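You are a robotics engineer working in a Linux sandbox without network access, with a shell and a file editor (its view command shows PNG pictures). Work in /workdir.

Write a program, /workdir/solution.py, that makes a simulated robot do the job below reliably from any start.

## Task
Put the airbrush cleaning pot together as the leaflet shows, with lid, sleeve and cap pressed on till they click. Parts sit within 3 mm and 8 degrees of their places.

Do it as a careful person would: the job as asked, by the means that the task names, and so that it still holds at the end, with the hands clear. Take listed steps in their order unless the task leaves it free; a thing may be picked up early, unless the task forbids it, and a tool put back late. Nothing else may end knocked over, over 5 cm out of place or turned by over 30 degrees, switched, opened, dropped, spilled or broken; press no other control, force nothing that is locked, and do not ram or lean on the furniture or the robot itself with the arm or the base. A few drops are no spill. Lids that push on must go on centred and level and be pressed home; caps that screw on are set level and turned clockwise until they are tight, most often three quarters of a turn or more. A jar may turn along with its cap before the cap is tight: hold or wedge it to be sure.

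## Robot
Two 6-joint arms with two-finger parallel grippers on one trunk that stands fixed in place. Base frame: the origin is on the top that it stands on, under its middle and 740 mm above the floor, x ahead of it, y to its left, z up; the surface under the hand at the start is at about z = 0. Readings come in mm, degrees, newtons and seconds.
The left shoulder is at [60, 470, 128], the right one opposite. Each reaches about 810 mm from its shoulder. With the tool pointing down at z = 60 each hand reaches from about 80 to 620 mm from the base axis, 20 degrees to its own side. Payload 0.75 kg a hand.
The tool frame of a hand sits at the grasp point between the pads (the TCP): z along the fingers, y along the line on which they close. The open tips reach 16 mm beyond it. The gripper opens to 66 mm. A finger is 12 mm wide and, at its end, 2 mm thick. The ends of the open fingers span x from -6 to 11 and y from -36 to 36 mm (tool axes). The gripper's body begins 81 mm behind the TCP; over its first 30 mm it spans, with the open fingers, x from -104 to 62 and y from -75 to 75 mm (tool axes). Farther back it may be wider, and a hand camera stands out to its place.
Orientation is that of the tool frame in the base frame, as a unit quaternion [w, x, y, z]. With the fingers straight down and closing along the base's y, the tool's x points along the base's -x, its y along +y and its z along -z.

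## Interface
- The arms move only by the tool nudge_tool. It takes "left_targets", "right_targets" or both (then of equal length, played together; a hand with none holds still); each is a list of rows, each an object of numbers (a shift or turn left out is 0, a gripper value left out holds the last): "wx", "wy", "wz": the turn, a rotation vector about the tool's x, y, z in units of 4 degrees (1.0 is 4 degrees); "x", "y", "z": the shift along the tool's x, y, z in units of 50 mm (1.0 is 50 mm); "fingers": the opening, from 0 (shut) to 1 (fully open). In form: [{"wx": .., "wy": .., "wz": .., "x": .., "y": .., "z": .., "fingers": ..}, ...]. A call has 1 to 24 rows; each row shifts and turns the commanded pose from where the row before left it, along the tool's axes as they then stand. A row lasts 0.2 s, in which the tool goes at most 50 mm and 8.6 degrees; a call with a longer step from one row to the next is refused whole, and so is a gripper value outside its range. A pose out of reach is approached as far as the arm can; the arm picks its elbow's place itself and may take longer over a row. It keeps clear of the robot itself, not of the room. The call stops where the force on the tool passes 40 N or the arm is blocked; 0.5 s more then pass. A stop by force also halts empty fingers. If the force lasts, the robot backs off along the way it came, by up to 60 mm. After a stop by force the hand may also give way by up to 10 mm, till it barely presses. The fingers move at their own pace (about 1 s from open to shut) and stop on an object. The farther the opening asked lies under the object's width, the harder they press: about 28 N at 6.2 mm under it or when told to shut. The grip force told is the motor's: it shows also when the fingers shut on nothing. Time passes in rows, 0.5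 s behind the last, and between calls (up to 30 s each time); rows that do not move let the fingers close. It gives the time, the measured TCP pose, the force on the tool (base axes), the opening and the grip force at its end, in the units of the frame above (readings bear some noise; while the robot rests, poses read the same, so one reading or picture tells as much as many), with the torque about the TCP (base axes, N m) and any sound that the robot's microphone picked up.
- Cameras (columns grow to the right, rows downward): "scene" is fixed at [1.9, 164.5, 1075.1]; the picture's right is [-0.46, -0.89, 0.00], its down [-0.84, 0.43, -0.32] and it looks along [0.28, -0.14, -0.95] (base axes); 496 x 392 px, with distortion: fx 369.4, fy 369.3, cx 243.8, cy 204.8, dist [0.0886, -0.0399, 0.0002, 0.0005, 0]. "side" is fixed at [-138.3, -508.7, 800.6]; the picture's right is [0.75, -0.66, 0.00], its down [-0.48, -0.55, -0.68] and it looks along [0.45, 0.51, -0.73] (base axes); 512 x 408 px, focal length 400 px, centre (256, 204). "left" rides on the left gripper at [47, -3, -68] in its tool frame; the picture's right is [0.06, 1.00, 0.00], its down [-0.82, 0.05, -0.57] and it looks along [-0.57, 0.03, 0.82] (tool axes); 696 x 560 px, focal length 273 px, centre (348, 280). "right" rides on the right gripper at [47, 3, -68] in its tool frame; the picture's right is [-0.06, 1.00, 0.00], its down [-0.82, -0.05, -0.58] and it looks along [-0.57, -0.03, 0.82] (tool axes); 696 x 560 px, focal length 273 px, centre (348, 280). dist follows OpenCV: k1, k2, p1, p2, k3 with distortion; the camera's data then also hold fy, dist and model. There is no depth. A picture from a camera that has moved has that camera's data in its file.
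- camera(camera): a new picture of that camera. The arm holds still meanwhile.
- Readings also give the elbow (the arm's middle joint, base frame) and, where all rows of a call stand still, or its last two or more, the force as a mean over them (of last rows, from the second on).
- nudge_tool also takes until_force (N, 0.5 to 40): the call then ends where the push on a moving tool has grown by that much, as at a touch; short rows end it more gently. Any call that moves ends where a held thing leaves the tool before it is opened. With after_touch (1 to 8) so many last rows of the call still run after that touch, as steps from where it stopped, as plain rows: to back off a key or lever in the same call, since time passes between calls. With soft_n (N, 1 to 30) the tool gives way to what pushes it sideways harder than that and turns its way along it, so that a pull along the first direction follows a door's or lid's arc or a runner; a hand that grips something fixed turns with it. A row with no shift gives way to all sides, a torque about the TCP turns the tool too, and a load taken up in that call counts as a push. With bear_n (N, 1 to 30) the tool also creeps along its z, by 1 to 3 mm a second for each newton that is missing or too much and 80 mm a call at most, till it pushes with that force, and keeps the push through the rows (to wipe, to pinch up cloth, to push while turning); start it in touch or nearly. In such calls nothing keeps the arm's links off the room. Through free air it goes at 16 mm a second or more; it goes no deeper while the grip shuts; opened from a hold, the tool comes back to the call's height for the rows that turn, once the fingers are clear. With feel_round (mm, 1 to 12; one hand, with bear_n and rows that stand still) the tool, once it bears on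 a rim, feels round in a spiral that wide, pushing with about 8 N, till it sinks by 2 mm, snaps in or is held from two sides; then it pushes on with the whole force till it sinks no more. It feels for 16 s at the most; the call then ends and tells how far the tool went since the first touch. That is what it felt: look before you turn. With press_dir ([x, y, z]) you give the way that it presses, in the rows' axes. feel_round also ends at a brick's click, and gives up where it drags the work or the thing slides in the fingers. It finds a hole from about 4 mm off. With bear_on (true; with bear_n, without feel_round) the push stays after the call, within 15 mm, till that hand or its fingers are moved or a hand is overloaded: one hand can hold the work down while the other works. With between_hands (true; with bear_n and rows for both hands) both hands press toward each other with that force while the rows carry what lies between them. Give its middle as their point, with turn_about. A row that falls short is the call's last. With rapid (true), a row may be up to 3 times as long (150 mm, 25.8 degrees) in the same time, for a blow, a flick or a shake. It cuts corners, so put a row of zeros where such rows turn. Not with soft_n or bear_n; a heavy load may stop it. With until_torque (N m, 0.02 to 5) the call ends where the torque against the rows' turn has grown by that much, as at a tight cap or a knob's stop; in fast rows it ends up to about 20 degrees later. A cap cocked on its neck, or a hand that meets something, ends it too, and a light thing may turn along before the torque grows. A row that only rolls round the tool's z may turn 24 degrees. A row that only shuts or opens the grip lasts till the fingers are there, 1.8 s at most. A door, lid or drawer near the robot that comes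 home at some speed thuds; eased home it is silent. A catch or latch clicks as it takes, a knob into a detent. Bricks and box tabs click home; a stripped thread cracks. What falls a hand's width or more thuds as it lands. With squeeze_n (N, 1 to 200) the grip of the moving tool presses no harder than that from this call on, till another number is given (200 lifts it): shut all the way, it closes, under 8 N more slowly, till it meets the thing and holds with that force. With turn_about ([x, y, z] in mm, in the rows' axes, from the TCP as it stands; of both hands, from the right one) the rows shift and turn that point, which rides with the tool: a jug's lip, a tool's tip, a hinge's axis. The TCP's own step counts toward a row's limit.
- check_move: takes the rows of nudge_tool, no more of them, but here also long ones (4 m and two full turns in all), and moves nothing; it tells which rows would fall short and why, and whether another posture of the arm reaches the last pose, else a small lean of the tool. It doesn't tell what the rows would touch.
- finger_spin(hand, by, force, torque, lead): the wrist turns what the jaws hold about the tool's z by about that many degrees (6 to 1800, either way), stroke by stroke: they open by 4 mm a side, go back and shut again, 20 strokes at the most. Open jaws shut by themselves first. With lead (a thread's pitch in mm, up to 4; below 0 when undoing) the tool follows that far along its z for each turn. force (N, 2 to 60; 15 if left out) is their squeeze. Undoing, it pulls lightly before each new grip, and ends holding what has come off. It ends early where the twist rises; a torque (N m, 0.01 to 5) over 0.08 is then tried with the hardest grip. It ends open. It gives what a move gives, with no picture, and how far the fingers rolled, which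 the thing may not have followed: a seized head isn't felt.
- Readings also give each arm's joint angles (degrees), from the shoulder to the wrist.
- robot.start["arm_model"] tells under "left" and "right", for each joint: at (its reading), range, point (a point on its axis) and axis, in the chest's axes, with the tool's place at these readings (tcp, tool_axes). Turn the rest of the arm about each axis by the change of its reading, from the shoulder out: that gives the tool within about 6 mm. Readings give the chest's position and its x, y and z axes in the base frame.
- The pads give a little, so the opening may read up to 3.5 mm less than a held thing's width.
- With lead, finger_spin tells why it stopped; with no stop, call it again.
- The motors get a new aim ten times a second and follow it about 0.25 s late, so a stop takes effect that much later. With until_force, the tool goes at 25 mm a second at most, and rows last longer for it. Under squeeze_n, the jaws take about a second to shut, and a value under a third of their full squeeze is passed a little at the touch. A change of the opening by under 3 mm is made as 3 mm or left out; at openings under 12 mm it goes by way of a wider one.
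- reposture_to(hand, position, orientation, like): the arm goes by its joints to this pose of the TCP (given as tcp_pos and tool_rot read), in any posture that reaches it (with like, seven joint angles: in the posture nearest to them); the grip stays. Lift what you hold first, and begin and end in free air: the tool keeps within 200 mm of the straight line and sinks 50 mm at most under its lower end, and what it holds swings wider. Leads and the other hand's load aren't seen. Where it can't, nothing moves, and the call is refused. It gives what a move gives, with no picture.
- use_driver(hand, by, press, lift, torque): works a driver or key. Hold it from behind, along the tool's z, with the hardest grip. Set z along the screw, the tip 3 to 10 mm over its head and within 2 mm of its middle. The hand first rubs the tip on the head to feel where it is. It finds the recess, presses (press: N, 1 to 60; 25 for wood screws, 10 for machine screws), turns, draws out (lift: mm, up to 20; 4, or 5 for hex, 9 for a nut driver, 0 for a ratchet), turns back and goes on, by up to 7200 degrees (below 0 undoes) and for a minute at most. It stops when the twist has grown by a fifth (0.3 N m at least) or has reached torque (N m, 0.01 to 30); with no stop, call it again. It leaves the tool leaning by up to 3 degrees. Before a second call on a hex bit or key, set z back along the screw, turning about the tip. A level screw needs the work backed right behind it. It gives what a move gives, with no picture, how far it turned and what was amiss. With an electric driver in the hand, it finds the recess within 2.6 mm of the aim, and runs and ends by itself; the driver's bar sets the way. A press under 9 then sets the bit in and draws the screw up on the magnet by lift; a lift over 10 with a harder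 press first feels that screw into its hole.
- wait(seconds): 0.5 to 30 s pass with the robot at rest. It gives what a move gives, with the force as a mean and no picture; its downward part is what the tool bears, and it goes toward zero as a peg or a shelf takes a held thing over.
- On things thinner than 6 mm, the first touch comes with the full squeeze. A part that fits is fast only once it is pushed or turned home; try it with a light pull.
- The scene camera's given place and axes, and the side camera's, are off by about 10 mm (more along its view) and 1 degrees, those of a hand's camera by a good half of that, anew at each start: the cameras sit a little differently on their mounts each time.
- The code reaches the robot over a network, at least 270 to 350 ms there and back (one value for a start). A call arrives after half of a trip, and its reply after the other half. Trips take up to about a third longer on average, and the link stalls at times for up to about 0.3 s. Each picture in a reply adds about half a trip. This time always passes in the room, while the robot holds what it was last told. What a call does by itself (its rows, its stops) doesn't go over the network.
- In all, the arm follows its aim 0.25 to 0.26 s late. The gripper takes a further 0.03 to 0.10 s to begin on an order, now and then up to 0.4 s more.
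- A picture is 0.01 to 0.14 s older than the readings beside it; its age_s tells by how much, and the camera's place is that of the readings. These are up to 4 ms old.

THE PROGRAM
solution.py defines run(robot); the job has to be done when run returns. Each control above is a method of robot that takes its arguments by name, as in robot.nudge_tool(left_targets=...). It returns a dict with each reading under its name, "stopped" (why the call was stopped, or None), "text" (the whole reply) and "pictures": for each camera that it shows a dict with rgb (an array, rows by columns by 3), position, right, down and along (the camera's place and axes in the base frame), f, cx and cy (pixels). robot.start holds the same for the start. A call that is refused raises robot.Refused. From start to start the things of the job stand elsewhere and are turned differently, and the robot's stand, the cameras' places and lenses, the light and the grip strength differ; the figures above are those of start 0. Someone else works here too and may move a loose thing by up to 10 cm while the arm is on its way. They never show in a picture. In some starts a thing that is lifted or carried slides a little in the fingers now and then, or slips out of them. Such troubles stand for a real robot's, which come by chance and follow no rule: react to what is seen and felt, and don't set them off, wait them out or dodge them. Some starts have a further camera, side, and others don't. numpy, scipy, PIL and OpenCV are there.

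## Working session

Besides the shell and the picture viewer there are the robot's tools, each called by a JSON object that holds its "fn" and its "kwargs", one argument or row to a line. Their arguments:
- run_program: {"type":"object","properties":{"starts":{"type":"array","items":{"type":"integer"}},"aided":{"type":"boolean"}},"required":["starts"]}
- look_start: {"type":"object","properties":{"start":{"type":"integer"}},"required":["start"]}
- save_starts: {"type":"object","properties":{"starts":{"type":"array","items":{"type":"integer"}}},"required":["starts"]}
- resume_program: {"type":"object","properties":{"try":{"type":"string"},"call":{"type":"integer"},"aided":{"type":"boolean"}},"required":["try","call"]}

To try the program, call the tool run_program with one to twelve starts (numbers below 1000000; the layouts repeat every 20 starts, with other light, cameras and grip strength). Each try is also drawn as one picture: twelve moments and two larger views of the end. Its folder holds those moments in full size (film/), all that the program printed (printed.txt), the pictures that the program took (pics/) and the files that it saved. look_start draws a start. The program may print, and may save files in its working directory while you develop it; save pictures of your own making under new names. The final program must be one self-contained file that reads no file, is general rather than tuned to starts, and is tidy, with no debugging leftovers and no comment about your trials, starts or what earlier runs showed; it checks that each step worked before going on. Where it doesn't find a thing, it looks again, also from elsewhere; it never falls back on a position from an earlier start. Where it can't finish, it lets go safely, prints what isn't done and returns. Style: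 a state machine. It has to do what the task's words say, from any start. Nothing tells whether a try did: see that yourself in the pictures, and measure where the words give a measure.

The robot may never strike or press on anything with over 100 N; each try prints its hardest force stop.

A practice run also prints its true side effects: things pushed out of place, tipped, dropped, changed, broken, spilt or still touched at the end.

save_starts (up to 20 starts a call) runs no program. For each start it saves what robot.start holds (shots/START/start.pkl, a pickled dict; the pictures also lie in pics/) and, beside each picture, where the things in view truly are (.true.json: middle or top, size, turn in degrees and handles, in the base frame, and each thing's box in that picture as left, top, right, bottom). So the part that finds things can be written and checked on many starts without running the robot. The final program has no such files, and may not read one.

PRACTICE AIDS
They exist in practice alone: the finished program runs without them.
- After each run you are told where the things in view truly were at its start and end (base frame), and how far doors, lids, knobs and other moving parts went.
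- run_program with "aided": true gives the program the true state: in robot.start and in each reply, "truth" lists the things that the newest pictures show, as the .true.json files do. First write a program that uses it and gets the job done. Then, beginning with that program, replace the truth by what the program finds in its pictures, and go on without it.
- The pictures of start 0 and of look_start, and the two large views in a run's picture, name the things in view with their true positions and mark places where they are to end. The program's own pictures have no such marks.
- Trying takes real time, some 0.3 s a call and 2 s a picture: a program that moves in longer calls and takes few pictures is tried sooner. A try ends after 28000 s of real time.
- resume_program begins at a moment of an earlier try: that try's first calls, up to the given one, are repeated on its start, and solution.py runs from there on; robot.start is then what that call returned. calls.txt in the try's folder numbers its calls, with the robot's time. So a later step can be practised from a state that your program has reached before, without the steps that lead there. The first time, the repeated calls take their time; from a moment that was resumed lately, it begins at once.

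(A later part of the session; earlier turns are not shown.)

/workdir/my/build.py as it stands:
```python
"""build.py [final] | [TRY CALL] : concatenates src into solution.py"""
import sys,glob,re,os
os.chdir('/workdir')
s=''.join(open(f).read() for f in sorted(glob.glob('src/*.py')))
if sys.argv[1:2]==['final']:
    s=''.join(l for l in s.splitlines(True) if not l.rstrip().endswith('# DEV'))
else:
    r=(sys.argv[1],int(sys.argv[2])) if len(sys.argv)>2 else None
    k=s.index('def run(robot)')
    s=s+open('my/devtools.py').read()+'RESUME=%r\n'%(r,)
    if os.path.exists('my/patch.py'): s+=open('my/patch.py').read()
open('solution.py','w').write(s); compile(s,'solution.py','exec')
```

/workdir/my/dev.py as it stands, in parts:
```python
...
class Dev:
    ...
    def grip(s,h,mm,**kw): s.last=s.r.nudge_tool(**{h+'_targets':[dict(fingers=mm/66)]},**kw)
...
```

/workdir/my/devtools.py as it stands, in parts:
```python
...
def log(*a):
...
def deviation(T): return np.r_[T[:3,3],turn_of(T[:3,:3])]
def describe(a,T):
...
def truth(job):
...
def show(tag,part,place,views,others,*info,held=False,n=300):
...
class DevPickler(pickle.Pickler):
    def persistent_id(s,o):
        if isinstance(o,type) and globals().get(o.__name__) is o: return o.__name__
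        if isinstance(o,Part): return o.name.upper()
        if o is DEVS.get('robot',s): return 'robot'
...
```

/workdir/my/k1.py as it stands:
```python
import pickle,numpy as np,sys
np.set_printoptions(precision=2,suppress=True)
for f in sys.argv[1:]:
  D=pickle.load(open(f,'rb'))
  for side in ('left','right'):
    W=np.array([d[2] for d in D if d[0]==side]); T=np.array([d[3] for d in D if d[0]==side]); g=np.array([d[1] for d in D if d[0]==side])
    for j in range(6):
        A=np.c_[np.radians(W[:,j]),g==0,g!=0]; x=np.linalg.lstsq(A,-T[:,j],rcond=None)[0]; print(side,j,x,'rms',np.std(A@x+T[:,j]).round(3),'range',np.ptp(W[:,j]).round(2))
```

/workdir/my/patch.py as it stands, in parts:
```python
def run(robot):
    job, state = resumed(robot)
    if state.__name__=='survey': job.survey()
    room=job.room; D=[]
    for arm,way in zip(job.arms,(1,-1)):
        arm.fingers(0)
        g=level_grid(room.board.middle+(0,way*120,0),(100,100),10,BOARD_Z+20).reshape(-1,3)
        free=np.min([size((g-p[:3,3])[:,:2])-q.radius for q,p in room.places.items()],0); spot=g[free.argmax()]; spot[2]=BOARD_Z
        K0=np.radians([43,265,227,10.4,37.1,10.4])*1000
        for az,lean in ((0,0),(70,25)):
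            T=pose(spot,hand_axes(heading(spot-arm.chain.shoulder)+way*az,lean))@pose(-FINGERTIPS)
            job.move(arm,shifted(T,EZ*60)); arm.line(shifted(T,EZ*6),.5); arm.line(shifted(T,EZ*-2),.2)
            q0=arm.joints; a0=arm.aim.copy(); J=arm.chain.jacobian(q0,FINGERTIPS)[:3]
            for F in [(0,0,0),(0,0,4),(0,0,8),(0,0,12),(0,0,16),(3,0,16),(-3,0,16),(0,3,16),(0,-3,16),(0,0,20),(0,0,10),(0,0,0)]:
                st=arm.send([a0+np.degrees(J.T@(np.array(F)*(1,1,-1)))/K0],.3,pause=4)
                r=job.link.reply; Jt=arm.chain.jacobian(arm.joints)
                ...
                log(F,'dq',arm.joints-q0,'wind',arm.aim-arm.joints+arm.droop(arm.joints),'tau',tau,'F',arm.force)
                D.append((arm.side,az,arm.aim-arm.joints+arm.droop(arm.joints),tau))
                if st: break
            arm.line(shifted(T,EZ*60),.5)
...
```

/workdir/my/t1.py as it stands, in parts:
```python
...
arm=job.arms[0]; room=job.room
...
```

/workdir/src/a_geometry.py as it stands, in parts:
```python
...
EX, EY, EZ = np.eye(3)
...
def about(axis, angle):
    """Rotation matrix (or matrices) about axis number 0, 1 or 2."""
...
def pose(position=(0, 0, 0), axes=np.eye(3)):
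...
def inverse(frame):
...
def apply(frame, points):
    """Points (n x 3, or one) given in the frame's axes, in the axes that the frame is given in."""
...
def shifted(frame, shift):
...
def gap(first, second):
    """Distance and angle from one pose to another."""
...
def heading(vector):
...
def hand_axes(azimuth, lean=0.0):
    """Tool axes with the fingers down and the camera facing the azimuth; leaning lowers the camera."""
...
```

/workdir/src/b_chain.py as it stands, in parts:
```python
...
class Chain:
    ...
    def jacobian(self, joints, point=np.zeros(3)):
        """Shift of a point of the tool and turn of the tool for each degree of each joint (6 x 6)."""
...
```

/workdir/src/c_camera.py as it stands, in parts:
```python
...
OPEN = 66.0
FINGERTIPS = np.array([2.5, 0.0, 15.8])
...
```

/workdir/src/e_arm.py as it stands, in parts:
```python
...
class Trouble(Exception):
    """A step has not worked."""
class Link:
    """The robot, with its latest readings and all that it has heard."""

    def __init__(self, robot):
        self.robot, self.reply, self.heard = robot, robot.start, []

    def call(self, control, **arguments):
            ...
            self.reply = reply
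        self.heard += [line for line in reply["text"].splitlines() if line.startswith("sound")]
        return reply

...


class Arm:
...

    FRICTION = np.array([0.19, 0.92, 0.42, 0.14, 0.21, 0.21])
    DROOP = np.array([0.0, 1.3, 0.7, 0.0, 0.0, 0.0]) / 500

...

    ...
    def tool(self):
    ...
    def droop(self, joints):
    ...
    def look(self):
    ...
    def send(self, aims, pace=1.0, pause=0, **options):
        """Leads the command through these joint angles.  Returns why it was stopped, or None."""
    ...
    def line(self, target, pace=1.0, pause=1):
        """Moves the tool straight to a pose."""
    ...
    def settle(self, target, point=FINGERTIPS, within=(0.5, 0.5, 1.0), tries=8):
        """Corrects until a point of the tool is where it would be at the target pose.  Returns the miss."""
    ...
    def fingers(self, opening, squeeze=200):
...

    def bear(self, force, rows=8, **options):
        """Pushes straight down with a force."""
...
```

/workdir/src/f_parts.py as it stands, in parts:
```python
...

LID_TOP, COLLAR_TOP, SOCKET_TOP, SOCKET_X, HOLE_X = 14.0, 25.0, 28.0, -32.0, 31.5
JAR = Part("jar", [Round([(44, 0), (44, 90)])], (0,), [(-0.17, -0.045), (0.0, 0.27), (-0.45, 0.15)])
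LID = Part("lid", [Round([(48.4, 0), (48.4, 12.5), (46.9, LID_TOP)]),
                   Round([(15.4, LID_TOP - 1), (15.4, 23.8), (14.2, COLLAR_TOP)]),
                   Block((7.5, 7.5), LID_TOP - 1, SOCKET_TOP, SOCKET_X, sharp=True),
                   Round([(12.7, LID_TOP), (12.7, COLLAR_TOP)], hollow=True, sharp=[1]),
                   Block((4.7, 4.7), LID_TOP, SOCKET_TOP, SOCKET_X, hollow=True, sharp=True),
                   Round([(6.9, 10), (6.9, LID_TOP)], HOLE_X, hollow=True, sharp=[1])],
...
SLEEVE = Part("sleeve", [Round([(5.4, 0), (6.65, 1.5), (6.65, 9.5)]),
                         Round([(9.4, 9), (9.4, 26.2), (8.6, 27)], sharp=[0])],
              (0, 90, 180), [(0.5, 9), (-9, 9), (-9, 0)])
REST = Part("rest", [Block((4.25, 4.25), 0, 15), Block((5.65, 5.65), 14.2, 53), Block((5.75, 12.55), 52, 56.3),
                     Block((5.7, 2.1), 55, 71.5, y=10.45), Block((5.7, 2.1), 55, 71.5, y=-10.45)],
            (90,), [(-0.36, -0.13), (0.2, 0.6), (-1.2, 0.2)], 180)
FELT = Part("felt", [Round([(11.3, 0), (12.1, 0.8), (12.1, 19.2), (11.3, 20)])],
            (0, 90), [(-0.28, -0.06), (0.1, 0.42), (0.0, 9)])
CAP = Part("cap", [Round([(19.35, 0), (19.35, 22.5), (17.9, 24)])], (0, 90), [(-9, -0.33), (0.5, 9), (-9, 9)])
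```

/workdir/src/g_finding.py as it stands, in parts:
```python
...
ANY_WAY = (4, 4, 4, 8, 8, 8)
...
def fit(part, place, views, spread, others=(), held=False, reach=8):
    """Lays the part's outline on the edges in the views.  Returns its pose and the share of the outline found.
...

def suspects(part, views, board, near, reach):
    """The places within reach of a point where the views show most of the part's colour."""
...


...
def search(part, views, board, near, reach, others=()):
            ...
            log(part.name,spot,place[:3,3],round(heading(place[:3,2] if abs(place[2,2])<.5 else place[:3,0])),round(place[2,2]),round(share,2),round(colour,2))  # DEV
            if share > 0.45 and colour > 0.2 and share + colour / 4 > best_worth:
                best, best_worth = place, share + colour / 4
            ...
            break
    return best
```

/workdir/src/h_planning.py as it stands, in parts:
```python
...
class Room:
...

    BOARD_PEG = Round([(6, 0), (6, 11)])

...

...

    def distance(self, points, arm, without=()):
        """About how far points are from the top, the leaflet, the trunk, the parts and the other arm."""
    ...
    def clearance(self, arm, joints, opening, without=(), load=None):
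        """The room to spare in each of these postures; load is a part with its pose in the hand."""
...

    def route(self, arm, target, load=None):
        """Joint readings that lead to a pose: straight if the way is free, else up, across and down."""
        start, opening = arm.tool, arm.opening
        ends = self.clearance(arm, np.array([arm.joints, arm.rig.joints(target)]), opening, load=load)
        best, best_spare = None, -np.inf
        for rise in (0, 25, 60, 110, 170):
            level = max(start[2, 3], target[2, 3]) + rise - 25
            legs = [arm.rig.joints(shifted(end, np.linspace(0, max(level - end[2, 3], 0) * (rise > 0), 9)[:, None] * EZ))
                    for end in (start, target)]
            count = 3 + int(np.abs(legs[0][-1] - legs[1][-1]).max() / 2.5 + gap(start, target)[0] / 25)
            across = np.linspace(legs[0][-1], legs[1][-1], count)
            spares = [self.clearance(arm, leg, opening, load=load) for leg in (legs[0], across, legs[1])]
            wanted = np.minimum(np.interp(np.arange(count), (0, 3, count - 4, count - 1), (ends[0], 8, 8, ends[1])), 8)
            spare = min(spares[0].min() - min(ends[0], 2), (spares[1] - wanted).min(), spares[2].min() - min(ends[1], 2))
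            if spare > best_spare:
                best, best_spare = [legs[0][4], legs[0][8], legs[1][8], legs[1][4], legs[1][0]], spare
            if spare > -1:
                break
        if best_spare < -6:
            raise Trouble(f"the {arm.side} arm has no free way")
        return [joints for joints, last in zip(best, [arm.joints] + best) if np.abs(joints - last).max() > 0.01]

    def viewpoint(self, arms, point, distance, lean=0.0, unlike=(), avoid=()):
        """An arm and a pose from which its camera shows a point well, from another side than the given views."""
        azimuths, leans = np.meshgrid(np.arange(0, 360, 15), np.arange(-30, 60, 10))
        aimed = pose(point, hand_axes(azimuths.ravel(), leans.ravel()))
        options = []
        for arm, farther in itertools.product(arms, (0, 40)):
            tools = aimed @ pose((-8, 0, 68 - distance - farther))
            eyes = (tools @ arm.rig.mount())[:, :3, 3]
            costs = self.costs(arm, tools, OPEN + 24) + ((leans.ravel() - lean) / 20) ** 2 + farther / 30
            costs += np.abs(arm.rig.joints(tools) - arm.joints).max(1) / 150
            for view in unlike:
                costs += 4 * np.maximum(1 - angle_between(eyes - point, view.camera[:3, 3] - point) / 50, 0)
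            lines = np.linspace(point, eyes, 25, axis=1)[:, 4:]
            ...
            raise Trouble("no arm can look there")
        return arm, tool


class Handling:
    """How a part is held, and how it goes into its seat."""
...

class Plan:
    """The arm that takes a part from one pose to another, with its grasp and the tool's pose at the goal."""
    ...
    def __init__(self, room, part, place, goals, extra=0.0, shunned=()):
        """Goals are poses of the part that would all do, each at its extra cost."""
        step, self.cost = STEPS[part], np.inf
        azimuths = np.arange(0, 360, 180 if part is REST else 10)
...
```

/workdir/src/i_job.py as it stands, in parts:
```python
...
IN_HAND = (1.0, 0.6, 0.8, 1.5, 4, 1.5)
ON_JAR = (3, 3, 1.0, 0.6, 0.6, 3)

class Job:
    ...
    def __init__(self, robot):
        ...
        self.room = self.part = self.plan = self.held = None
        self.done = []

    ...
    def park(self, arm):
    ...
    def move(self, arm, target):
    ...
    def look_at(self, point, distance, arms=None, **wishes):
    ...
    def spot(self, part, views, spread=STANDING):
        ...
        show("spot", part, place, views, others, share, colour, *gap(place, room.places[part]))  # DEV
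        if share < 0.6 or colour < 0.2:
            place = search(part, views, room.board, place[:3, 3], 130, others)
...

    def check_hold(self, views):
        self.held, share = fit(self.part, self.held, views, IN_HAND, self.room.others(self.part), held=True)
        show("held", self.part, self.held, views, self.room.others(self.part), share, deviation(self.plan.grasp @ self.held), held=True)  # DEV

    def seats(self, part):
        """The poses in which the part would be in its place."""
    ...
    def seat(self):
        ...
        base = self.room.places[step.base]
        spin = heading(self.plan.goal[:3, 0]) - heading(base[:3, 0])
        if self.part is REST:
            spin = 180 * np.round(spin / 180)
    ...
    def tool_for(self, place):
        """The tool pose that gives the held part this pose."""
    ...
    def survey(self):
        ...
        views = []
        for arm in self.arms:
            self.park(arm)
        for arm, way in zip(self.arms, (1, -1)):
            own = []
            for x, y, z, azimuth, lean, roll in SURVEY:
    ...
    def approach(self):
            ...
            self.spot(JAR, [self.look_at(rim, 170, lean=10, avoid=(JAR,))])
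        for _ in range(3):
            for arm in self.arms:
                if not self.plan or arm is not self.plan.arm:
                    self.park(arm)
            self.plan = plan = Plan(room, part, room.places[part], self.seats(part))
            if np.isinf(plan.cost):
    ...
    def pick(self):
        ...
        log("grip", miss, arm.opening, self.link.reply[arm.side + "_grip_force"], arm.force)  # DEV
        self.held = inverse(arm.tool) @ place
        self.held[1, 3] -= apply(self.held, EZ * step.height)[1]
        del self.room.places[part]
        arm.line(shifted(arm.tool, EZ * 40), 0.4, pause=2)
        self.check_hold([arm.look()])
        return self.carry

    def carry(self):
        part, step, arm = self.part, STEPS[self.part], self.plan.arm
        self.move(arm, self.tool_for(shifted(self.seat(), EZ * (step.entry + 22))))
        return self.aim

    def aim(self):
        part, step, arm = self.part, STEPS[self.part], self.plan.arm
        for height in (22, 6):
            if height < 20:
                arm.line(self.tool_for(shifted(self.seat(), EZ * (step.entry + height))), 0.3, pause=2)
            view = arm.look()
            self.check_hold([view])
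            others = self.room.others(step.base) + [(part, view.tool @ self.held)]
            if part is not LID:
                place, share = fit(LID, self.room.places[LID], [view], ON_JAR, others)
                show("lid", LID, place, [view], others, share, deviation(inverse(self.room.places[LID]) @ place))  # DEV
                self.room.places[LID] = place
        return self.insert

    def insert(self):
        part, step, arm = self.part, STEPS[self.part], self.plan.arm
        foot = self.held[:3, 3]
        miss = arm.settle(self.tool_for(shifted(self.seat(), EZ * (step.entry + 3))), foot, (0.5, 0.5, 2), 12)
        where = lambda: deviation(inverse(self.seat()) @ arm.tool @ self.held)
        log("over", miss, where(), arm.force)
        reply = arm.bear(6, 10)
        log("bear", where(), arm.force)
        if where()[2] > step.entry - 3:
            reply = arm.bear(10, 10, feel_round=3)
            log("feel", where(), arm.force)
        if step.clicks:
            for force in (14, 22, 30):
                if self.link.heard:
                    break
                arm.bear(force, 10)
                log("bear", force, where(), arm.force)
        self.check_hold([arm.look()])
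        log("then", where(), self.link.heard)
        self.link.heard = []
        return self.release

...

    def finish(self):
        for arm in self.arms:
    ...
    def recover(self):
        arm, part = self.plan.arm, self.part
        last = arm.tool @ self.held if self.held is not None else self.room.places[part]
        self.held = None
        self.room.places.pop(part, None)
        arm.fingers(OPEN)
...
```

```bash
cd /workdir; python - <<'E'
s=open('src/h_planning.py').read()
a=s.index('    def route('); b=s.index('    def viewpoint(')
s=s[:a]+'''    def route(self, arm, target, load=None):
        """Joint readings that lead to a pose: straight if the way is free, else up, across and down."""
        rig, start = arm.rig, arm.tool
        best, best_spare = None, -np.inf
        for level in [0] + [max(start[2, 3], target[2, 3]) + rise for rise in (-40, 0, 25, 50, 80, 120)]:
            up, down = (rig.joints(shifted(end, np.linspace(0, max(level - end[2, 3], 0), 9)[:, None] * EZ))
                        for end in (start, target))
            across = self.level_way(rig, up[-1], down[-1])
            rising, crossing, sinking = (self.clearance(arm, leg, arm.opening, load=load) for leg in (up, across, down))
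            wanted = np.full(len(across), self.MARGIN)
            for end, spare in ((start, rising[0]), (target, sinking[0])):
                away = np.array([np.dot(gap(tool, end), (1, 2)) for tool in rig.tool(across)])
                wanted = np.minimum(wanted, min(spare, self.MARGIN) + 0.15 * away)
            spare = min((crossing - wanted).min(), *(leg.min() - min(leg[0], 2) for leg in (rising, sinking)))
            if spare > best_spare:
                best, best_spare = [*up[4::4] * bool(level), *across[::4], *down[::-4]], spare
            if spare > -1:
                break
        if best_spare < -12:
            raise Trouble(f"the {arm.side} arm has no free way")
        return best

    @staticmethod
    def level_way(rig, first, last):
        """Postures from one to another, by the joints, but without the sag that this gives the hand."""
        tools = rig.tool(np.linspace(first, last, 9))
        length = sum(max(np.array(gap(*pair)) / (33, 6.4)) for pair in zip(tools, tools[1:]))
        joints = np.linspace(first, last, 4 * int(length + 1) + 1)
        tools = rig.tool(joints)
        sag = np.maximum(np.linspace(tools[0, 2, 3], tools[-1, 2, 3], len(joints)) - tools[:, 2, 3], 0)
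        joints[:, :3] = rig.joints(shifted(tools, sag[:, None] * EZ))[:, :3]
        return joints

'''+s[b:]
s=s.replace("[*up[4::4] * bool(level), *across[::4], *down[::-4]]","[*up[4::4], *across[::4], *down[::-4]]")
s=s.replace("        return best\n\n    @staticmethod\n    def level_way","        return [joints for joints, before in zip(best, [arm.joints] * 2 + best) if np.abs(joints - before).max() > 0.01]\n\n    @staticmethod\n    def level_way")
s=s.replace("    BOARD_PEG = Round","    MARGIN = 18.0\n    BOARD_PEG = Round")
open('src/h_planning.py','w').write(s)
s=open('my/patch.py').read()
s=s.replace("[43,265,227,10.4,37.1,10.4]","[148,265,240,64,80,40]")
s=s.replace("[(0,0,0),(0,0,4),(0,0,8),(0,0,12),(0,0,16),(3,0,16),(-3,0,16),(0,3,16),(0,-3,16),(0,0,20),(0,0,10),(0,0,0)]","[(0,0,0),(0,0,8),(0,0,16),(0,0,22),(9,0,22),(-9,0,22),(0,9,22),(0,-9,22),(0,0,22),(0,0,10),(0,0,0)]")
s=s.replace("((0,0),(70,25))","((0,0),(70,15))").replace("D.append((arm.side,az,","D.append((arm.side,az,").replace(",tau))",",tau,arm.joints,arm.force,np.degrees(J)))")
s=s.replace("(100,100),10","(90,120),10").replace("way*120","way*170")
open('my/patch.py','w').write(s)
E
python my/t1.py | head -30; python my/build.py 011_start2 36
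```

```text
[-45.9   19.93 104.06 -89.66  36.28 114.3 ] [45.9, 19.9, 0.0, 104.1, 89.7, 36.2, -114.4] 66.0
[[-45.88  17.43 102.43 -83.99  36.81 107.31]
 [-45.86  15.23 100.42 -78.44  37.76 100.42]
 [-45.86  15.23 100.42 -78.44  37.76 100.42]
 [-47.64  13.22 101.48 -72.92  39.86  99.25]
 [-49.42  11.17 102.43 -67.39  41.97  98.08]
 [-51.19   9.1  103.29 -61.87  44.07  96.91]
 [-52.97   7.02 104.06 -56.35  46.18  95.74]
 [-54.74   4.96 104.76 -50.82  48.28  94.57]
 [-56.52   2.93 105.43 -45.3   50.38  93.41]
 [-58.29   0.95 106.09 -39.77  52.49  92.24]
 [-60.07  -0.99 106.77 -34.25  54.59  91.07]
 [-61.84  -2.88 107.51 -28.72  56.7   89.9 ]
 [-63.62  -4.7  108.35 -23.2   58.8   88.73]
 [-65.4   -6.48 109.33 -17.68  60.9   87.56]
 [-67.18  -8.19 110.49 -12.15  63.01  86.39]
 [-68.96  -9.85 111.85  -6.63  65.11  85.23]
 [-70.74 -11.46 113.43  -1.1   67.22  84.06]
 [-72.52 -13.   115.27   4.42  69.32  82.89]
 [-74.3  -14.47 117.35   9.95  71.42  81.72]
 [-76.09 -15.86 119.69  15.47  73.53  80.55]
 [-77.87 -17.14 122.29  20.99  75.63  79.38]
 [-79.66 -18.28 125.11  26.52  77.74  78.21]
 [-81.45 -19.25 128.14  32.04  79.84  77.05]
 [-81.45 -19.25 128.14  32.04  79.84  77.05]
 [-81.49 -14.48 134.8   33.93  70.71  69.89]
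 [-81.53  -7.25 139.84  37.54  61.27  61.25]]
[-0.74  1.55  3.84  6.12  8.4  10.67 12.95 14.64 14.64 14.64 15.29 16.36] [120.62 122.91 125.19 127.47 129.75 132.02 134.3  136.57 138.83 141.1  143.36 145.62]
[16.36 17.96 19.65 20.24 20.45 20.5  20.87 20.92 22.46 24.67 26.92 29.17] [145.62 147.91 150.2  152.48 154.76 157.03 159.3  161.57 163.84 166.1  168.37 170.62]
[29.17 29.17 29.17 29.17 29.17 29.17 29.17 29.17 29.17 29.17 29.17 29.17] [170.62 170.62 170.62 170.62 170.62 170.62 170.62 170.62 170.62 170.62 170.62 170.62]
```

{"fn": "resume_program", "kwargs": {
  "try": "011_start2",
  "call": 36,
  "aided": true
}}

```text
start 2: the program ran to its end; ended at 182 s after 52 calls; force stops 2, the hardest at 48 N; side effects: none; picture: runs/013_start2/film.png
truly, at the start (base frame, mm): glass jar middle [334.0, 11.0, 57.0], turned -103.0 degrees; forked rest middle [207.0, 259.0, 18.0], turned -165.0 degrees; felt filter middle [348.0, -105.0, 22.0], turned -105.0 degrees; pot lid middle [210.0, 160.0, 26.0], turned -79.0 degrees; rubber inlet sleeve middle [170.0, -99.0, 21.0], turned -180.0 degrees; filter cap middle [307.0, 110.0, 24.0], turned 36.0 degrees; work board middle [254.0, -2.0, 12.0], turned -90.0 degrees; cleaning pot leaflet middle [521.0, 3.0, 133.0], turned -92.0 degrees
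truly, at the end (base frame, mm): glass jar middle [334.0, 11.0, 57.0], turned -103.0 degrees; forked rest middle [207.0, 259.0, 18.0], turned -165.0 degrees; felt filter middle [348.0, -105.0, 22.0], turned -105.0 degrees; pot lid middle [210.0, 160.0, 26.0], turned -79.0 degrees; rubber inlet sleeve middle [170.0, -99.0, 21.0], turned -180.0 degrees; filter cap middle [307.0, 110.0, 24.0], turned 36.0 degrees; display stand box middle [322.0, 674.0, 8.0], turned -92.0 degrees
```

```bash
cd /workdir; cut -c1-250 runs/013_start2/log.txt | head -22; python my/k1.py runs/013_start2/K.pkl
```

```text
(0, 0, 0) dq [-0.08 -0.04  0.06  0.17 -0.1  -0.17] wind [ 0.22  0.96  0.36 -0.03 -0.11  0.26] tau [-0.19 -4.79 -3.66 -0.33 -0.   -0.05] F [ 1.4 -2.  13.2]
(0, 0, 8) dq [-0.09 -0.32  0.49  0.18 -0.73 -0.28] wind [0.23 1.89 0.39 0.04 0.49 0.36] tau [-0.02 -7.42 -7.43 -0.3  -1.36 -0.02] F [ 6.7 -6.  18.4]
(0, 0, 16) dq [-0.21 -0.34  0.53  0.49 -0.79 -0.21] wind [ 0.35  2.56  0.82 -0.19  0.53  0.3 ] tau [-0.75 -9.48 -8.62 -0.36 -1.28  0.11] F [ 5.3 -6.9 23.9]
(0, 0, 22) dq [-0.23 -0.4   0.62  0.53 -0.94 -0.35] wind [ 0.37  3.11  1.07 -0.16  0.66  0.44] tau [ -1.03 -10.52  -7.75  -0.44  -0.63   0.13] F [ 0.7 -3.8 26.9]
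(9, 0, 22) dq [-0.24 -0.39  0.61  0.53 -0.93 -0.37] wind [ 1.26  2.93  0.44  0.7  -0.45  0.48] tau [ -2.82 -10.99  -5.7   -1.27   1.48   0.09] F [-7.4 -2.9 31.8]
(-9, 0, 22) dq [-0.25 -0.46  0.72  0.52 -0.96 -0.  ] wind [-0.49  3.34  1.61 -1.03  1.79  0.07] tau [  1.52 -13.89 -15.68   0.67  -4.43   0.25] F [ 19.  -10.7  30.9]
(0, 9, 22) dq [-0.19 -0.45  0.71  0.58 -0.73 -0.35] wind [1.31 3.29 1.51 0.93 1.29 0.46] tau [ -2.88 -11.53 -11.29  -1.64  -2.64  -0.02] F [  4.  -13.9  26.6]
(0, -9, 22) dq [-0.15 -0.51  0.8   0.44 -0.77  0.13] wind [-0.68  3.08  0.35 -1.22 -0.35 -0.07] tau [  2.3  -10.68  -5.53   1.11   1.27   0.14] F [ 1.3  7.6 30.8]
(0, 0, 22) dq [-0.15 -0.49  0.77  0.45 -0.75  0.13] wind [ 0.29  3.2   0.92 -0.08  0.48 -0.04] tau [ -0.44 -11.72  -8.8   -0.16  -0.42   0.18] F [ 2.9 -3.4 31.1]
(0, 0, 10) dq [-0.25 -0.4   0.62  0.68 -0.54 -0.47] wind [ 0.39  2.13  0.38 -0.44  0.3   0.56] tau [-0.34 -6.45 -3.07 -0.11  0.88  0.08] F [-2.9  1.7 18.5]
(0, 0, 0) dq [-0.19 -0.43  0.65  0.54 -0.57 -0.33] wind [ 0.33  1.35 -0.23 -0.4   0.36  0.42] tau [-0.44 -1.89  0.56 -0.14  1.02  0.02] F [-5.2  3.1  6.1]
(0, 0, 0) dq [-0.   -0.01  0.01  0.   -0.02  0.11] wind [ 0.03  0.93  0.19 -0.14 -0.19 -0.32] tau [-0.42 -6.22 -3.89  0.34  0.41  0.07] F [-1.1 -0.6 18.1]
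(0, 0, 8) dq [-0.04 -0.02  0.07  0.15 -0.08 -0.15] wind [ 0.07  1.58  0.6  -0.53 -0.12 -0.06] tau [-0.63 -8.25 -6.78  0.6  -0.62  0.05] F [ 2.1 -4.2 22.1]
(0, 0, 16) dq [-0.04 -0.01  0.08  0.16 -0.1  -0.16] wind [ 0.07  2.21  1.07 -0.78 -0.08 -0.05] tau [ -1.12 -11.83  -9.59   0.91  -0.94   0.13] F [ 2.3 -5.9 31.4]
(0, 0, 22) dq [-0.01 -0.06  0.16  0.12 -0.23 -0.12] wind [ 0.04  2.75  1.34 -0.92  0.06 -0.09] tau [ -0.68 -12.14  -9.24   1.1   -0.65   0.1 ] F [ 1.7 -3.8 32.4]
(9, 0, 22) dq [-0.04 -0.11  0.27  0.23 -0.45 -0.14] wind [ 0.92  2.64  0.66  0.07 -0.46 -0.09] tau [ -2.68 -12.01  -6.36  -0.3    0.95   0.06] F [-9.  -1.7 34.9]
      call 62 {} stopped in row 4 (left hand): the force on the tool passed its limit at 40 N (the readings are from after the stop); the commanded pose is now the measured one []
(-9, 0, 22) dq [-0.17 -0.26  0.31  0.11 -0.52 -0.3 ] wind [ 0.  0. -0.  0.  0.  0.] tau [-0.54 -0.23 -0.45 -0.29 -0.33 -0.06] F [-0.5 -1.6  0.1]
(0, 0, 0) dq [ 0.23 -0.06  0.08 -0.39 -0.15  0.49] wind [-0.04  0.99  0.34  0.25 -0.06 -0.28] tau [-0.71 -4.93 -3.06 -0.32  1.06  0.03] F [-0.3 -3.5 20.8]
(0, 0, 8) dq [ 0.12 -0.25  0.3  -0.22 -0.48  0.27] wind [ 0.07  1.63  0.53  0.09  0.24 -0.06] tau [ 0.02 -6.55 -5.41 -0.03  0.49  0.02] F [ 0.4  0.6 25.9]
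(0, 0, 16) dq [ 0.12 -0.25  0.3  -0.22 -0.48  0.27] wind [ 0.07  2.1   0.95  0.09  0.21 -0.06] tau [-0.18 -8.31 -7.88 -0.11 -0.12  0.02] F [ 3.4  2.2 31.3]
(0, 0, 22) dq [ 0.15 -0.29  0.39 -0.27 -0.63  0.33] wind [ 0.04  2.5   1.17  0.16  0.32 -0.12] tau [ 0.06 -9.32 -8.28 -0.03  0.15  0.02] F [ 1.8  2.  35.5]
left 0 [144.11  -0.36   0.54] rms 0.199 range 1.99
left 1 [235.58  -1.38   1.52] rms 1.104 range 3.34
left 2 [405.77   2.08   1.49] rms 1.333 range 1.84
left 3 [69.34  0.48  0.07] rms 0.144 range 2.15
left 4 [146.49  -0.6    0.54] rms 0.588 range 2.25
left 5 [13.06 -0.15 -0.04] rms 0.068 range 0.88
right 0 [141.45  -0.41  -0.07] rms 0.469 range 1.39
right 1 [209.16  -0.16   2.18] rms 0.819 range 2.69
right 2 [351.65   1.13   1.26] rms 0.883 range 1.92
right 3 [64.56 -0.09 -0.02] rms 0.12 range 1.97
right 4 [136.95  -1.11  -0.68] rms 0.545 range 2.08
right 5 [ 1.82 -0.01 -0.  ] rms 0.045 range 0.87
```

```bash
cd /workdir; rm my/patch.py
python - <<'E'
s=open('src/e_arm.py').read()
s=s.replace('''self.robot, self.reply, self.heard = robot, robot.start, []''','''self.robot, self.reply, self.clicks = robot, robot.start, 0''')
s=s.replace('''        self.heard += [line for line in reply["text"].splitlines() if line.startswith("sound")]
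''','''        heard = " ".join(line for line in reply["text"].splitlines() if line.startswith("heard"))
        self.clicks += "snap" in heard or "click" in heard
''')
s=s.replace('with its latest readings and all that it has heard','with its latest readings and a count of the clicks that it has heard')
s=s.replace('''    DROOP = np''','''    STIFFNESS = np.radians([140, 230, 270, 64, 130, 15]) * 1000
    DROOP = np''')
a=s.index('    def bear(')
s=s[:a]+'''    def push(self, point, forces, enough):
        """Pushes a point of the tool straight down, ever harder until it is enough, and eases off again.

        Each joint is wound up by as much as it gives under its share of the force, so the hand does not slide.
        """
        joints = self.joints
        slack = joints - self.droop(joints)
        winding = -np.degrees(self.chain.jacobian(joints, point)[2]) / self.STIFFNESS
        for force in forces:
            stopped = self.send([slack + force * winding], 0.2, pause=2)
            log("     push", force, self.force, self.joints - joints, self.link.clicks)  # DEV
            if stopped or enough():
                break
        self.play = np.zeros(6)
        self.send([self.joints - self.droop(self.joints)], 0.4)

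'''
open('src/e_arm.py','w').write(s)

s=open('src/f_parts.py').read()
s=s.replace('''

LID_TOP, COLLAR_TOP''','''

class Squashed(Part):
    """A soft part as the fingers flatten it, to a share of its width along its y axis."""

    def __init__(self, part, share):
        vars(self).update(vars(part))
        self.whole, self.scale = part, np.array([1, share, 1])

    def distance(self, points):
        return self.whole.distance(points / self.scale)

    def outline(self, eye):
        return [values * self.scale for values in self.whole.outline(eye / self.scale)]


LID_TOP, COLLAR_TOP''')
open('src/f_parts.py','w').write(s)

s=open('src/g_finding.py').read()
s=s.replace("if share > 0.45 and colour > 0.2 and share + colour / 4 > best_worth:","if plausible(part, share, colour) and share + colour / 4 > best_worth:")
s=s.replace('''def suspects(''','''def plausible(part, share, colour):
    """Whether a fit shows the part.  Glass takes its colour from what lies behind it, so its outline may do."""
    return share > 0.55 and colour > 0.3 or part is JAR and share > 0.7


def suspects(''')
open('src/g_finding.py','w').write(s)

s=open('src/h_planning.py').read()
a=s.index('class Handling'); b=s.index('class Plan')
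s=s[:a]+'''    def press_pose(self, part, top, opening):
        """An arm, a pose in which it presses on a point of a part, and the point of its tool that does so."""
        azimuths, leans = (grid.ravel() for grid in np.meshgrid(np.arange(0, 360, 10), (0, 8, -8, 15, -15, 22, -22, 30)))
        tips = FINGERTIPS + 4 * np.sign(leans)[:, None] * EX
        tools = pose(top, hand_axes(azimuths, leans)) @ pose(-tips)
        options = []
        for arm in self.arms:
            costs = self.costs(arm, tools, opening, (part, JAR, LID)) + self.costs(arm, shifted(tools, EZ * 25), OPEN)
            costs += (leans / 10) ** 2 + np.abs(arm.rig.joints(tools) - arm.joints).max(1) / 100
            options.append((costs.min(), arm, tools[costs.argmin()], tips[costs.argmin()]))
        cost, *choice = min(options, key=lambda option: option[0])
        if np.isinf(cost):
            raise Trouble(f"no arm can press on the {part.name}")
        return choice


class Handling:
    """How a part is held, and how it goes into its seat."""

    def __init__(self, base, seat, entry, clear, grip, width, squeeze, soft=False, press=None):
        """The part comes to sit at seat in its base's axes, meets it entry above that and is free from clear on.

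        The fingers take it by its axis at the height grip, where it is so wide.  A part that clicks is pressed
        at a height and with an opening of the fingers.
        """
        self.base, self.seat, self.entry, self.clear = base, np.array(seat, float), entry, clear
        self.grip, self.width, self.squeeze, self.soft, self.press = grip, width, squeeze, soft, press
        self.opening = width + 13

    def grasp(self, azimuth, lean, depth):
        """The tool's pose in the part's axes, with the fingertips that far past the axis."""
        return pose(EZ * self.grip, hand_axes(azimuth, lean)) @ pose(np.multiply.outer(depth, EZ) - FINGERTIPS)


STEPS = {LID: Handling(JAR, (0, 0, 80), 10, 10, 20.2, 30.8, 28, press=(LID_TOP, 0)),
         SLEEVE: Handling(LID, (HOLE_X, 0, LID_TOP - 9), 9, 9, 18, 18.8, 16, True, press=(27, 12)),
         REST: Handling(LID, (SOCKET_X, 0, LID_TOP), 14, 14, 31, 11.4, 28),
         FELT: Handling(LID, (0, 0, LID_TOP), 11, 11, 15, 24.2, 10, True),
         CAP: Handling(LID, (0, 0, LID_TOP), 11, 20, 14, 38.7, 24, press=(24, 0))}


'''+s[b:]
s=s.replace("        return arm, tool\n\n\n    def press_pose","        return arm, tool\n\n    def press_pose")
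open('src/h_planning.py','w').write(s)

s=open('src/i_job.py').read()
s=s.replace("if share < 0.6 or colour < 0.2:","if not plausible(part, share - 0.05, colour):")
a=s.index('    def check_hold('); b=s.index('    def seats(')
s=s[:a]+'''    def shape(self):
        """The held part's shape in the grip."""
        step = STEPS[self.part]
        return Squashed(self.part, min(1, (self.plan.arm.opening + 0.7) / step.width)) if step.soft else self.part

    def check_hold(self, view):
        others = self.room.others(self.part)
        for spread, reach in ((IN_HAND, 8), (SLID, 16), (SLID, 8)):
            self.held, share = fit(self.shape(), self.held, [view], spread, others, True, reach)
            show("held", self.shape(), self.held, [view], others, share, deviation(self.plan.grasp @ self.held), self.plan.arm.opening, held=True)  # DEV
            if share > 0.8:
                break

    def check_base(self, view, extra=()):
        others = self.room.others(LID) + list(extra)
        place, share = fit(LID, self.room.places[LID], [view], ON_JAR, others)
        show("lid", LID, place, [view], others, share, deviation(inverse(self.room.places[LID]) @ place))  # DEV
        if share < 0.5:
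            raise Trouble("the pot is not where it was")
        self.room.move_pot(place, self.done)

'''+s[b:]
s=s.replace("ON_JAR = ","SLID = (5, 1.5, 5, 5, 10, 8)\nON_JAR = ")
s=s.replace("self.done = []","self.done, self.clicks = [], 0")
s=s.replace('''        for _ in range(3):
            for arm in self.arms:
                if not self.plan or arm is not self.plan.arm:
                    self.park(arm)
''','''        for arm in self.arms:
            self.park(arm)
        for _ in range(3):
''')
s=s.replace("step.height","step.grip").replace("self.check_hold([arm.look()])\n        return self.carry","self.check_hold(arm.look())\n        return self.carry")
s=s.replace('''        self.held = inverse(arm.tool) @ place
''','''        self.held = inverse(arm.tool) @ place
        if not part.symmetry:
            self.held = self.held @ pose(axes=about(2, heading(self.held[1, :3]) - 90))
''')
s=s.replace("self.plan.grasp @ self.held","self.grasp0 @ self.held").replace("        del self.room.places[part]\n        arm.line(shifted(arm.tool, EZ * 40)","        self.grasp0 = inverse(self.held)  # DEV\n        del self.room.places[part]\n        arm.line(shifted(arm.tool, EZ * 40)")
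s=s.replace('''        spin = heading(self.plan.goal[:3, 0]) - heading(base[:3, 0])
''','''        spin = heading((self.plan.goal @ self.plan.grasp @ self.held)[:3, 0]) - heading(base[:3, 0])
''')
a=s.index('    def carry('); b=s.index('    def finish(')
s=s[:a]+'''    def carry(self):
        self.move(self.plan.arm, self.tool_for(shifted(self.seat(), EZ * (STEPS[self.part].clear + 24))))
        return self.aim

    def aim(self):
        part, step, arm = self.part, STEPS[self.part], self.plan.arm
        for height in (24, 7):
            if height < 20:
                arm.line(self.tool_for(shifted(self.seat(), EZ * (step.clear + height))), 0.3, pause=2)
            view = arm.look()
            self.check_hold(view)
            if part is not LID:
                self.check_base(view, [(self.shape(), view.tool @ self.held)])
        self.clicks = self.link.clicks
        return self.insert

    def insert(self):
        part, step, arm = self.part, STEPS[self.part], self.plan.arm
        for offset in PECKS:
            seat = shifted(self.seat(), np.r_[offset, 0])
            foot = self.held[:3, 3]
            where = lambda: deviation(inverse(self.seat()) @ arm.tool @ self.held)
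            for height in dict.fromkeys((step.clear, step.entry)):
                arm.settle(self.tool_for(shifted(seat, EZ * (height + 2.5))), foot, (0.45, 0.45, 1.6), 10)
            before = where()
            arm.line(self.tool_for(shifted(seat, EZ * (step.entry - 5.5))), 0.1, pause=2)
            log("peck", offset, before, "->", where(), arm.force)  # DEV
            if where()[2] < step.entry - 2.7:
                arm.line(shifted(arm.tool, EZ * -where()[2]), 0.15)
                log("down", where(), arm.force)  # DEV
                arm.push(foot, (8, 12), lambda: where()[2] < 2)
                log("in", where(), arm.force)  # DEV
                if where()[2] < 3:
                    return self.release
            arm.line(self.tool_for(shifted(seat, EZ * (step.entry + 7))), 0.2, pause=2)
            view = arm.look()
            self.check_hold(view)
            if part is not LID:
                self.check_base(view, [(self.shape(), view.tool @ self.held)])
        raise Trouble("it does not go in")

    def release(self):
        part, step, arm = self.part, STEPS[self.part], self.plan.arm
        self.room.places[part] = self.seat()
        arm.fingers(step.width + 10)
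        self.held = None
        arm.line(shifted(arm.tool @ pose(EZ * -22), EZ * 10), 0.5)
        return self.check

    def check(self):
        part, step, room = self.part, STEPS[self.part], self.room
        if step.press and self.link.clicks == self.clicks:
            arm, tool, _ = room.press_pose(part, apply(room.places[part], EZ * step.press[0]), step.press[1])
            self.park(self.arms[1 - self.arms.index(arm)])
            self.move(arm, shifted(tool, EZ * 40))
            arm.fingers(OPEN)
            view = arm.look()
        else:
            view = self.look_at(apply(room.places[part], part.middle), 150, [self.plan.arm], lean=10, avoid=(part,))
        if part is not LID:
            self.check_base(view)
        others = room.others(part)
        place, share = fit(part, room.places[part], [view], ANY_WAY, others)
        show("check", part, place, [view], others, share, deviation(inverse(room.places[part]) @ place))  # DEV
        truth(self)  # DEV
        if part is LID:
            room.places[part] = fit(part, place, [view], ON_JAR, others)[0]
        if step.press and self.link.clicks == self.clicks:
            self.presses += 1
            if self.presses < 3:
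                return self.press
        self.presses = 0
        self.done.append(part)
        return self.choose

    def press(self):
        part, room = self.part, self.room
        height, opening = STEPS[part].press
        arm, tool, tip = room.press_pose(part, apply(room.places[part], EZ * height), opening)
        log("press", arm.side, describe(arm, tool))  # DEV
        arm.fingers(opening, 10)
        self.move(arm, shifted(tool, EZ * 25))
        arm.line(shifted(tool, EZ * 14), 0.3)
        arm.settle(shifted(tool, EZ * 14), tip, (1, 1, 3))
        arm.line(shifted(tool, EZ * 4), 0.2)
        arm.settle(shifted(tool, EZ * 4), tip, (1, 1, 2))
        arm.line(shifted(tool, EZ * -1), 0.1)
        log("touch", apply(arm.tool, tip) - apply(tool, tip), arm.force)  # DEV
        arm.push(tip, (12, 18, 24, 29, 34, 39, 44), lambda: self.link.clicks > self.clicks or arm.force[2] > 34)
        log("pressed", apply(arm.tool, tip) - apply(tool, tip), arm.force)  # DEV
        arm.line(shifted(tool, EZ * 30), 0.3)
        return self.check

'''+s[b:]
s=s.replace("self.done, self.clicks = [], 0","self.done, self.clicks, self.presses = [], 0, 0")
s=s.replace("SLID = ","PECKS = [(0, 0), (0, 0), (0.8, 0), (-0.8, 0), (0, 0.8), (0, -0.8), (1.2, 1.2), (-1.2, -1.2), (1.2, -1.2), (-1.2, 1.2)]\nSLID = ")
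s=s.replace("        arm, part = self.plan.arm, self.part\n        last =","        arm, part = self.plan.arm, self.part\n        if self.held is None or arm.opening > STEPS[part].width * 0.5:\n            return None\n        last =")
open('src/i_job.py','w').write(s)
s=open('src/h_planning.py').read()
s=s.replace('''    def distance(self, points, arm''','''    def move_pot(self, lid, joined):
        """Gives the lid a new pose, and takes along what is joined to it."""
        change = lid @ inverse(self.places[LID])
        for part in {JAR, LID, *joined}:
            self.places[part] = change @ self.places[part]

    def distance(self, points, arm''')
s=s.replace("step, self.cost = STEPS[part], np.inf","step, self.cost, self.arm = STEPS[part], np.inf, None")
open('src/h_planning.py','w').write(s)
s=open('src/i_job.py').read()
s=s.replace("self.room.move_pot(place, self.done)","self.room.move_pot(place, self.done + [self.part] * (self.part in self.room.places))")
open('src/i_job.py','w').write(s)
s=open('my/devtools.py').read()
s=s.replace("if isinstance(o,Part): return","if type(o) is Part: return")
open('my/devtools.py','w').write(s)
E
python my/build.py
```

```text
(no output)
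```

{"fn": "run_program", "kwargs": {
  "starts": [3],
  "aided": true
}}

```text
start 3: the program ran to its end; ended at 423 s after 241 calls; force stops 0; side effects: pot rest is still touched; picture: runs/014_start3/film.png
truly, at the start (base frame, mm): glass jar middle [348.0, 13.0, 57.0], turned 26.0 degrees; forked rest middle [203.0, 286.0, 18.0], turned -164.0 degrees; felt filter middle [235.0, 170.0, 22.0], turned 29.0 degrees; pot lid middle [208.0, 78.0, 26.0], turned 76.0 degrees; rubber inlet sleeve middle [220.0, -265.0, 21.0], turned -89.0 degrees; filter cap middle [325.0, -162.0, 24.0], turned -45.0 degrees; cleaning pot leaflet middle [528.0, -12.0, 133.0], turned -90.0 degrees; work board middle [255.0, 27.0, 12.0], turned -88.0 degrees
truly, at the end (base frame, mm): glass jar middle [351.0, 14.0, 57.0], turned 29.0 degrees; forked rest middle [351.0, 45.0, 163.0], turned -96.0 degrees; felt filter middle [235.0, 169.0, 22.0], turned 29.0 degrees; pot lid middle [351.0, 14.0, 106.0], turned -90.0 degrees; rubber inlet sleeve middle [351.0, -17.0, 111.0], turned -174.0 degrees; filter cap middle [325.0, -162.0, 24.0], turned -45.0 degrees; work board middle [255.0, 27.0, 12.0], turned -88.0 degrees; cleaning pot leaflet middle [528.0, -12.0, 133.0], turned -90.0 degrees
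```

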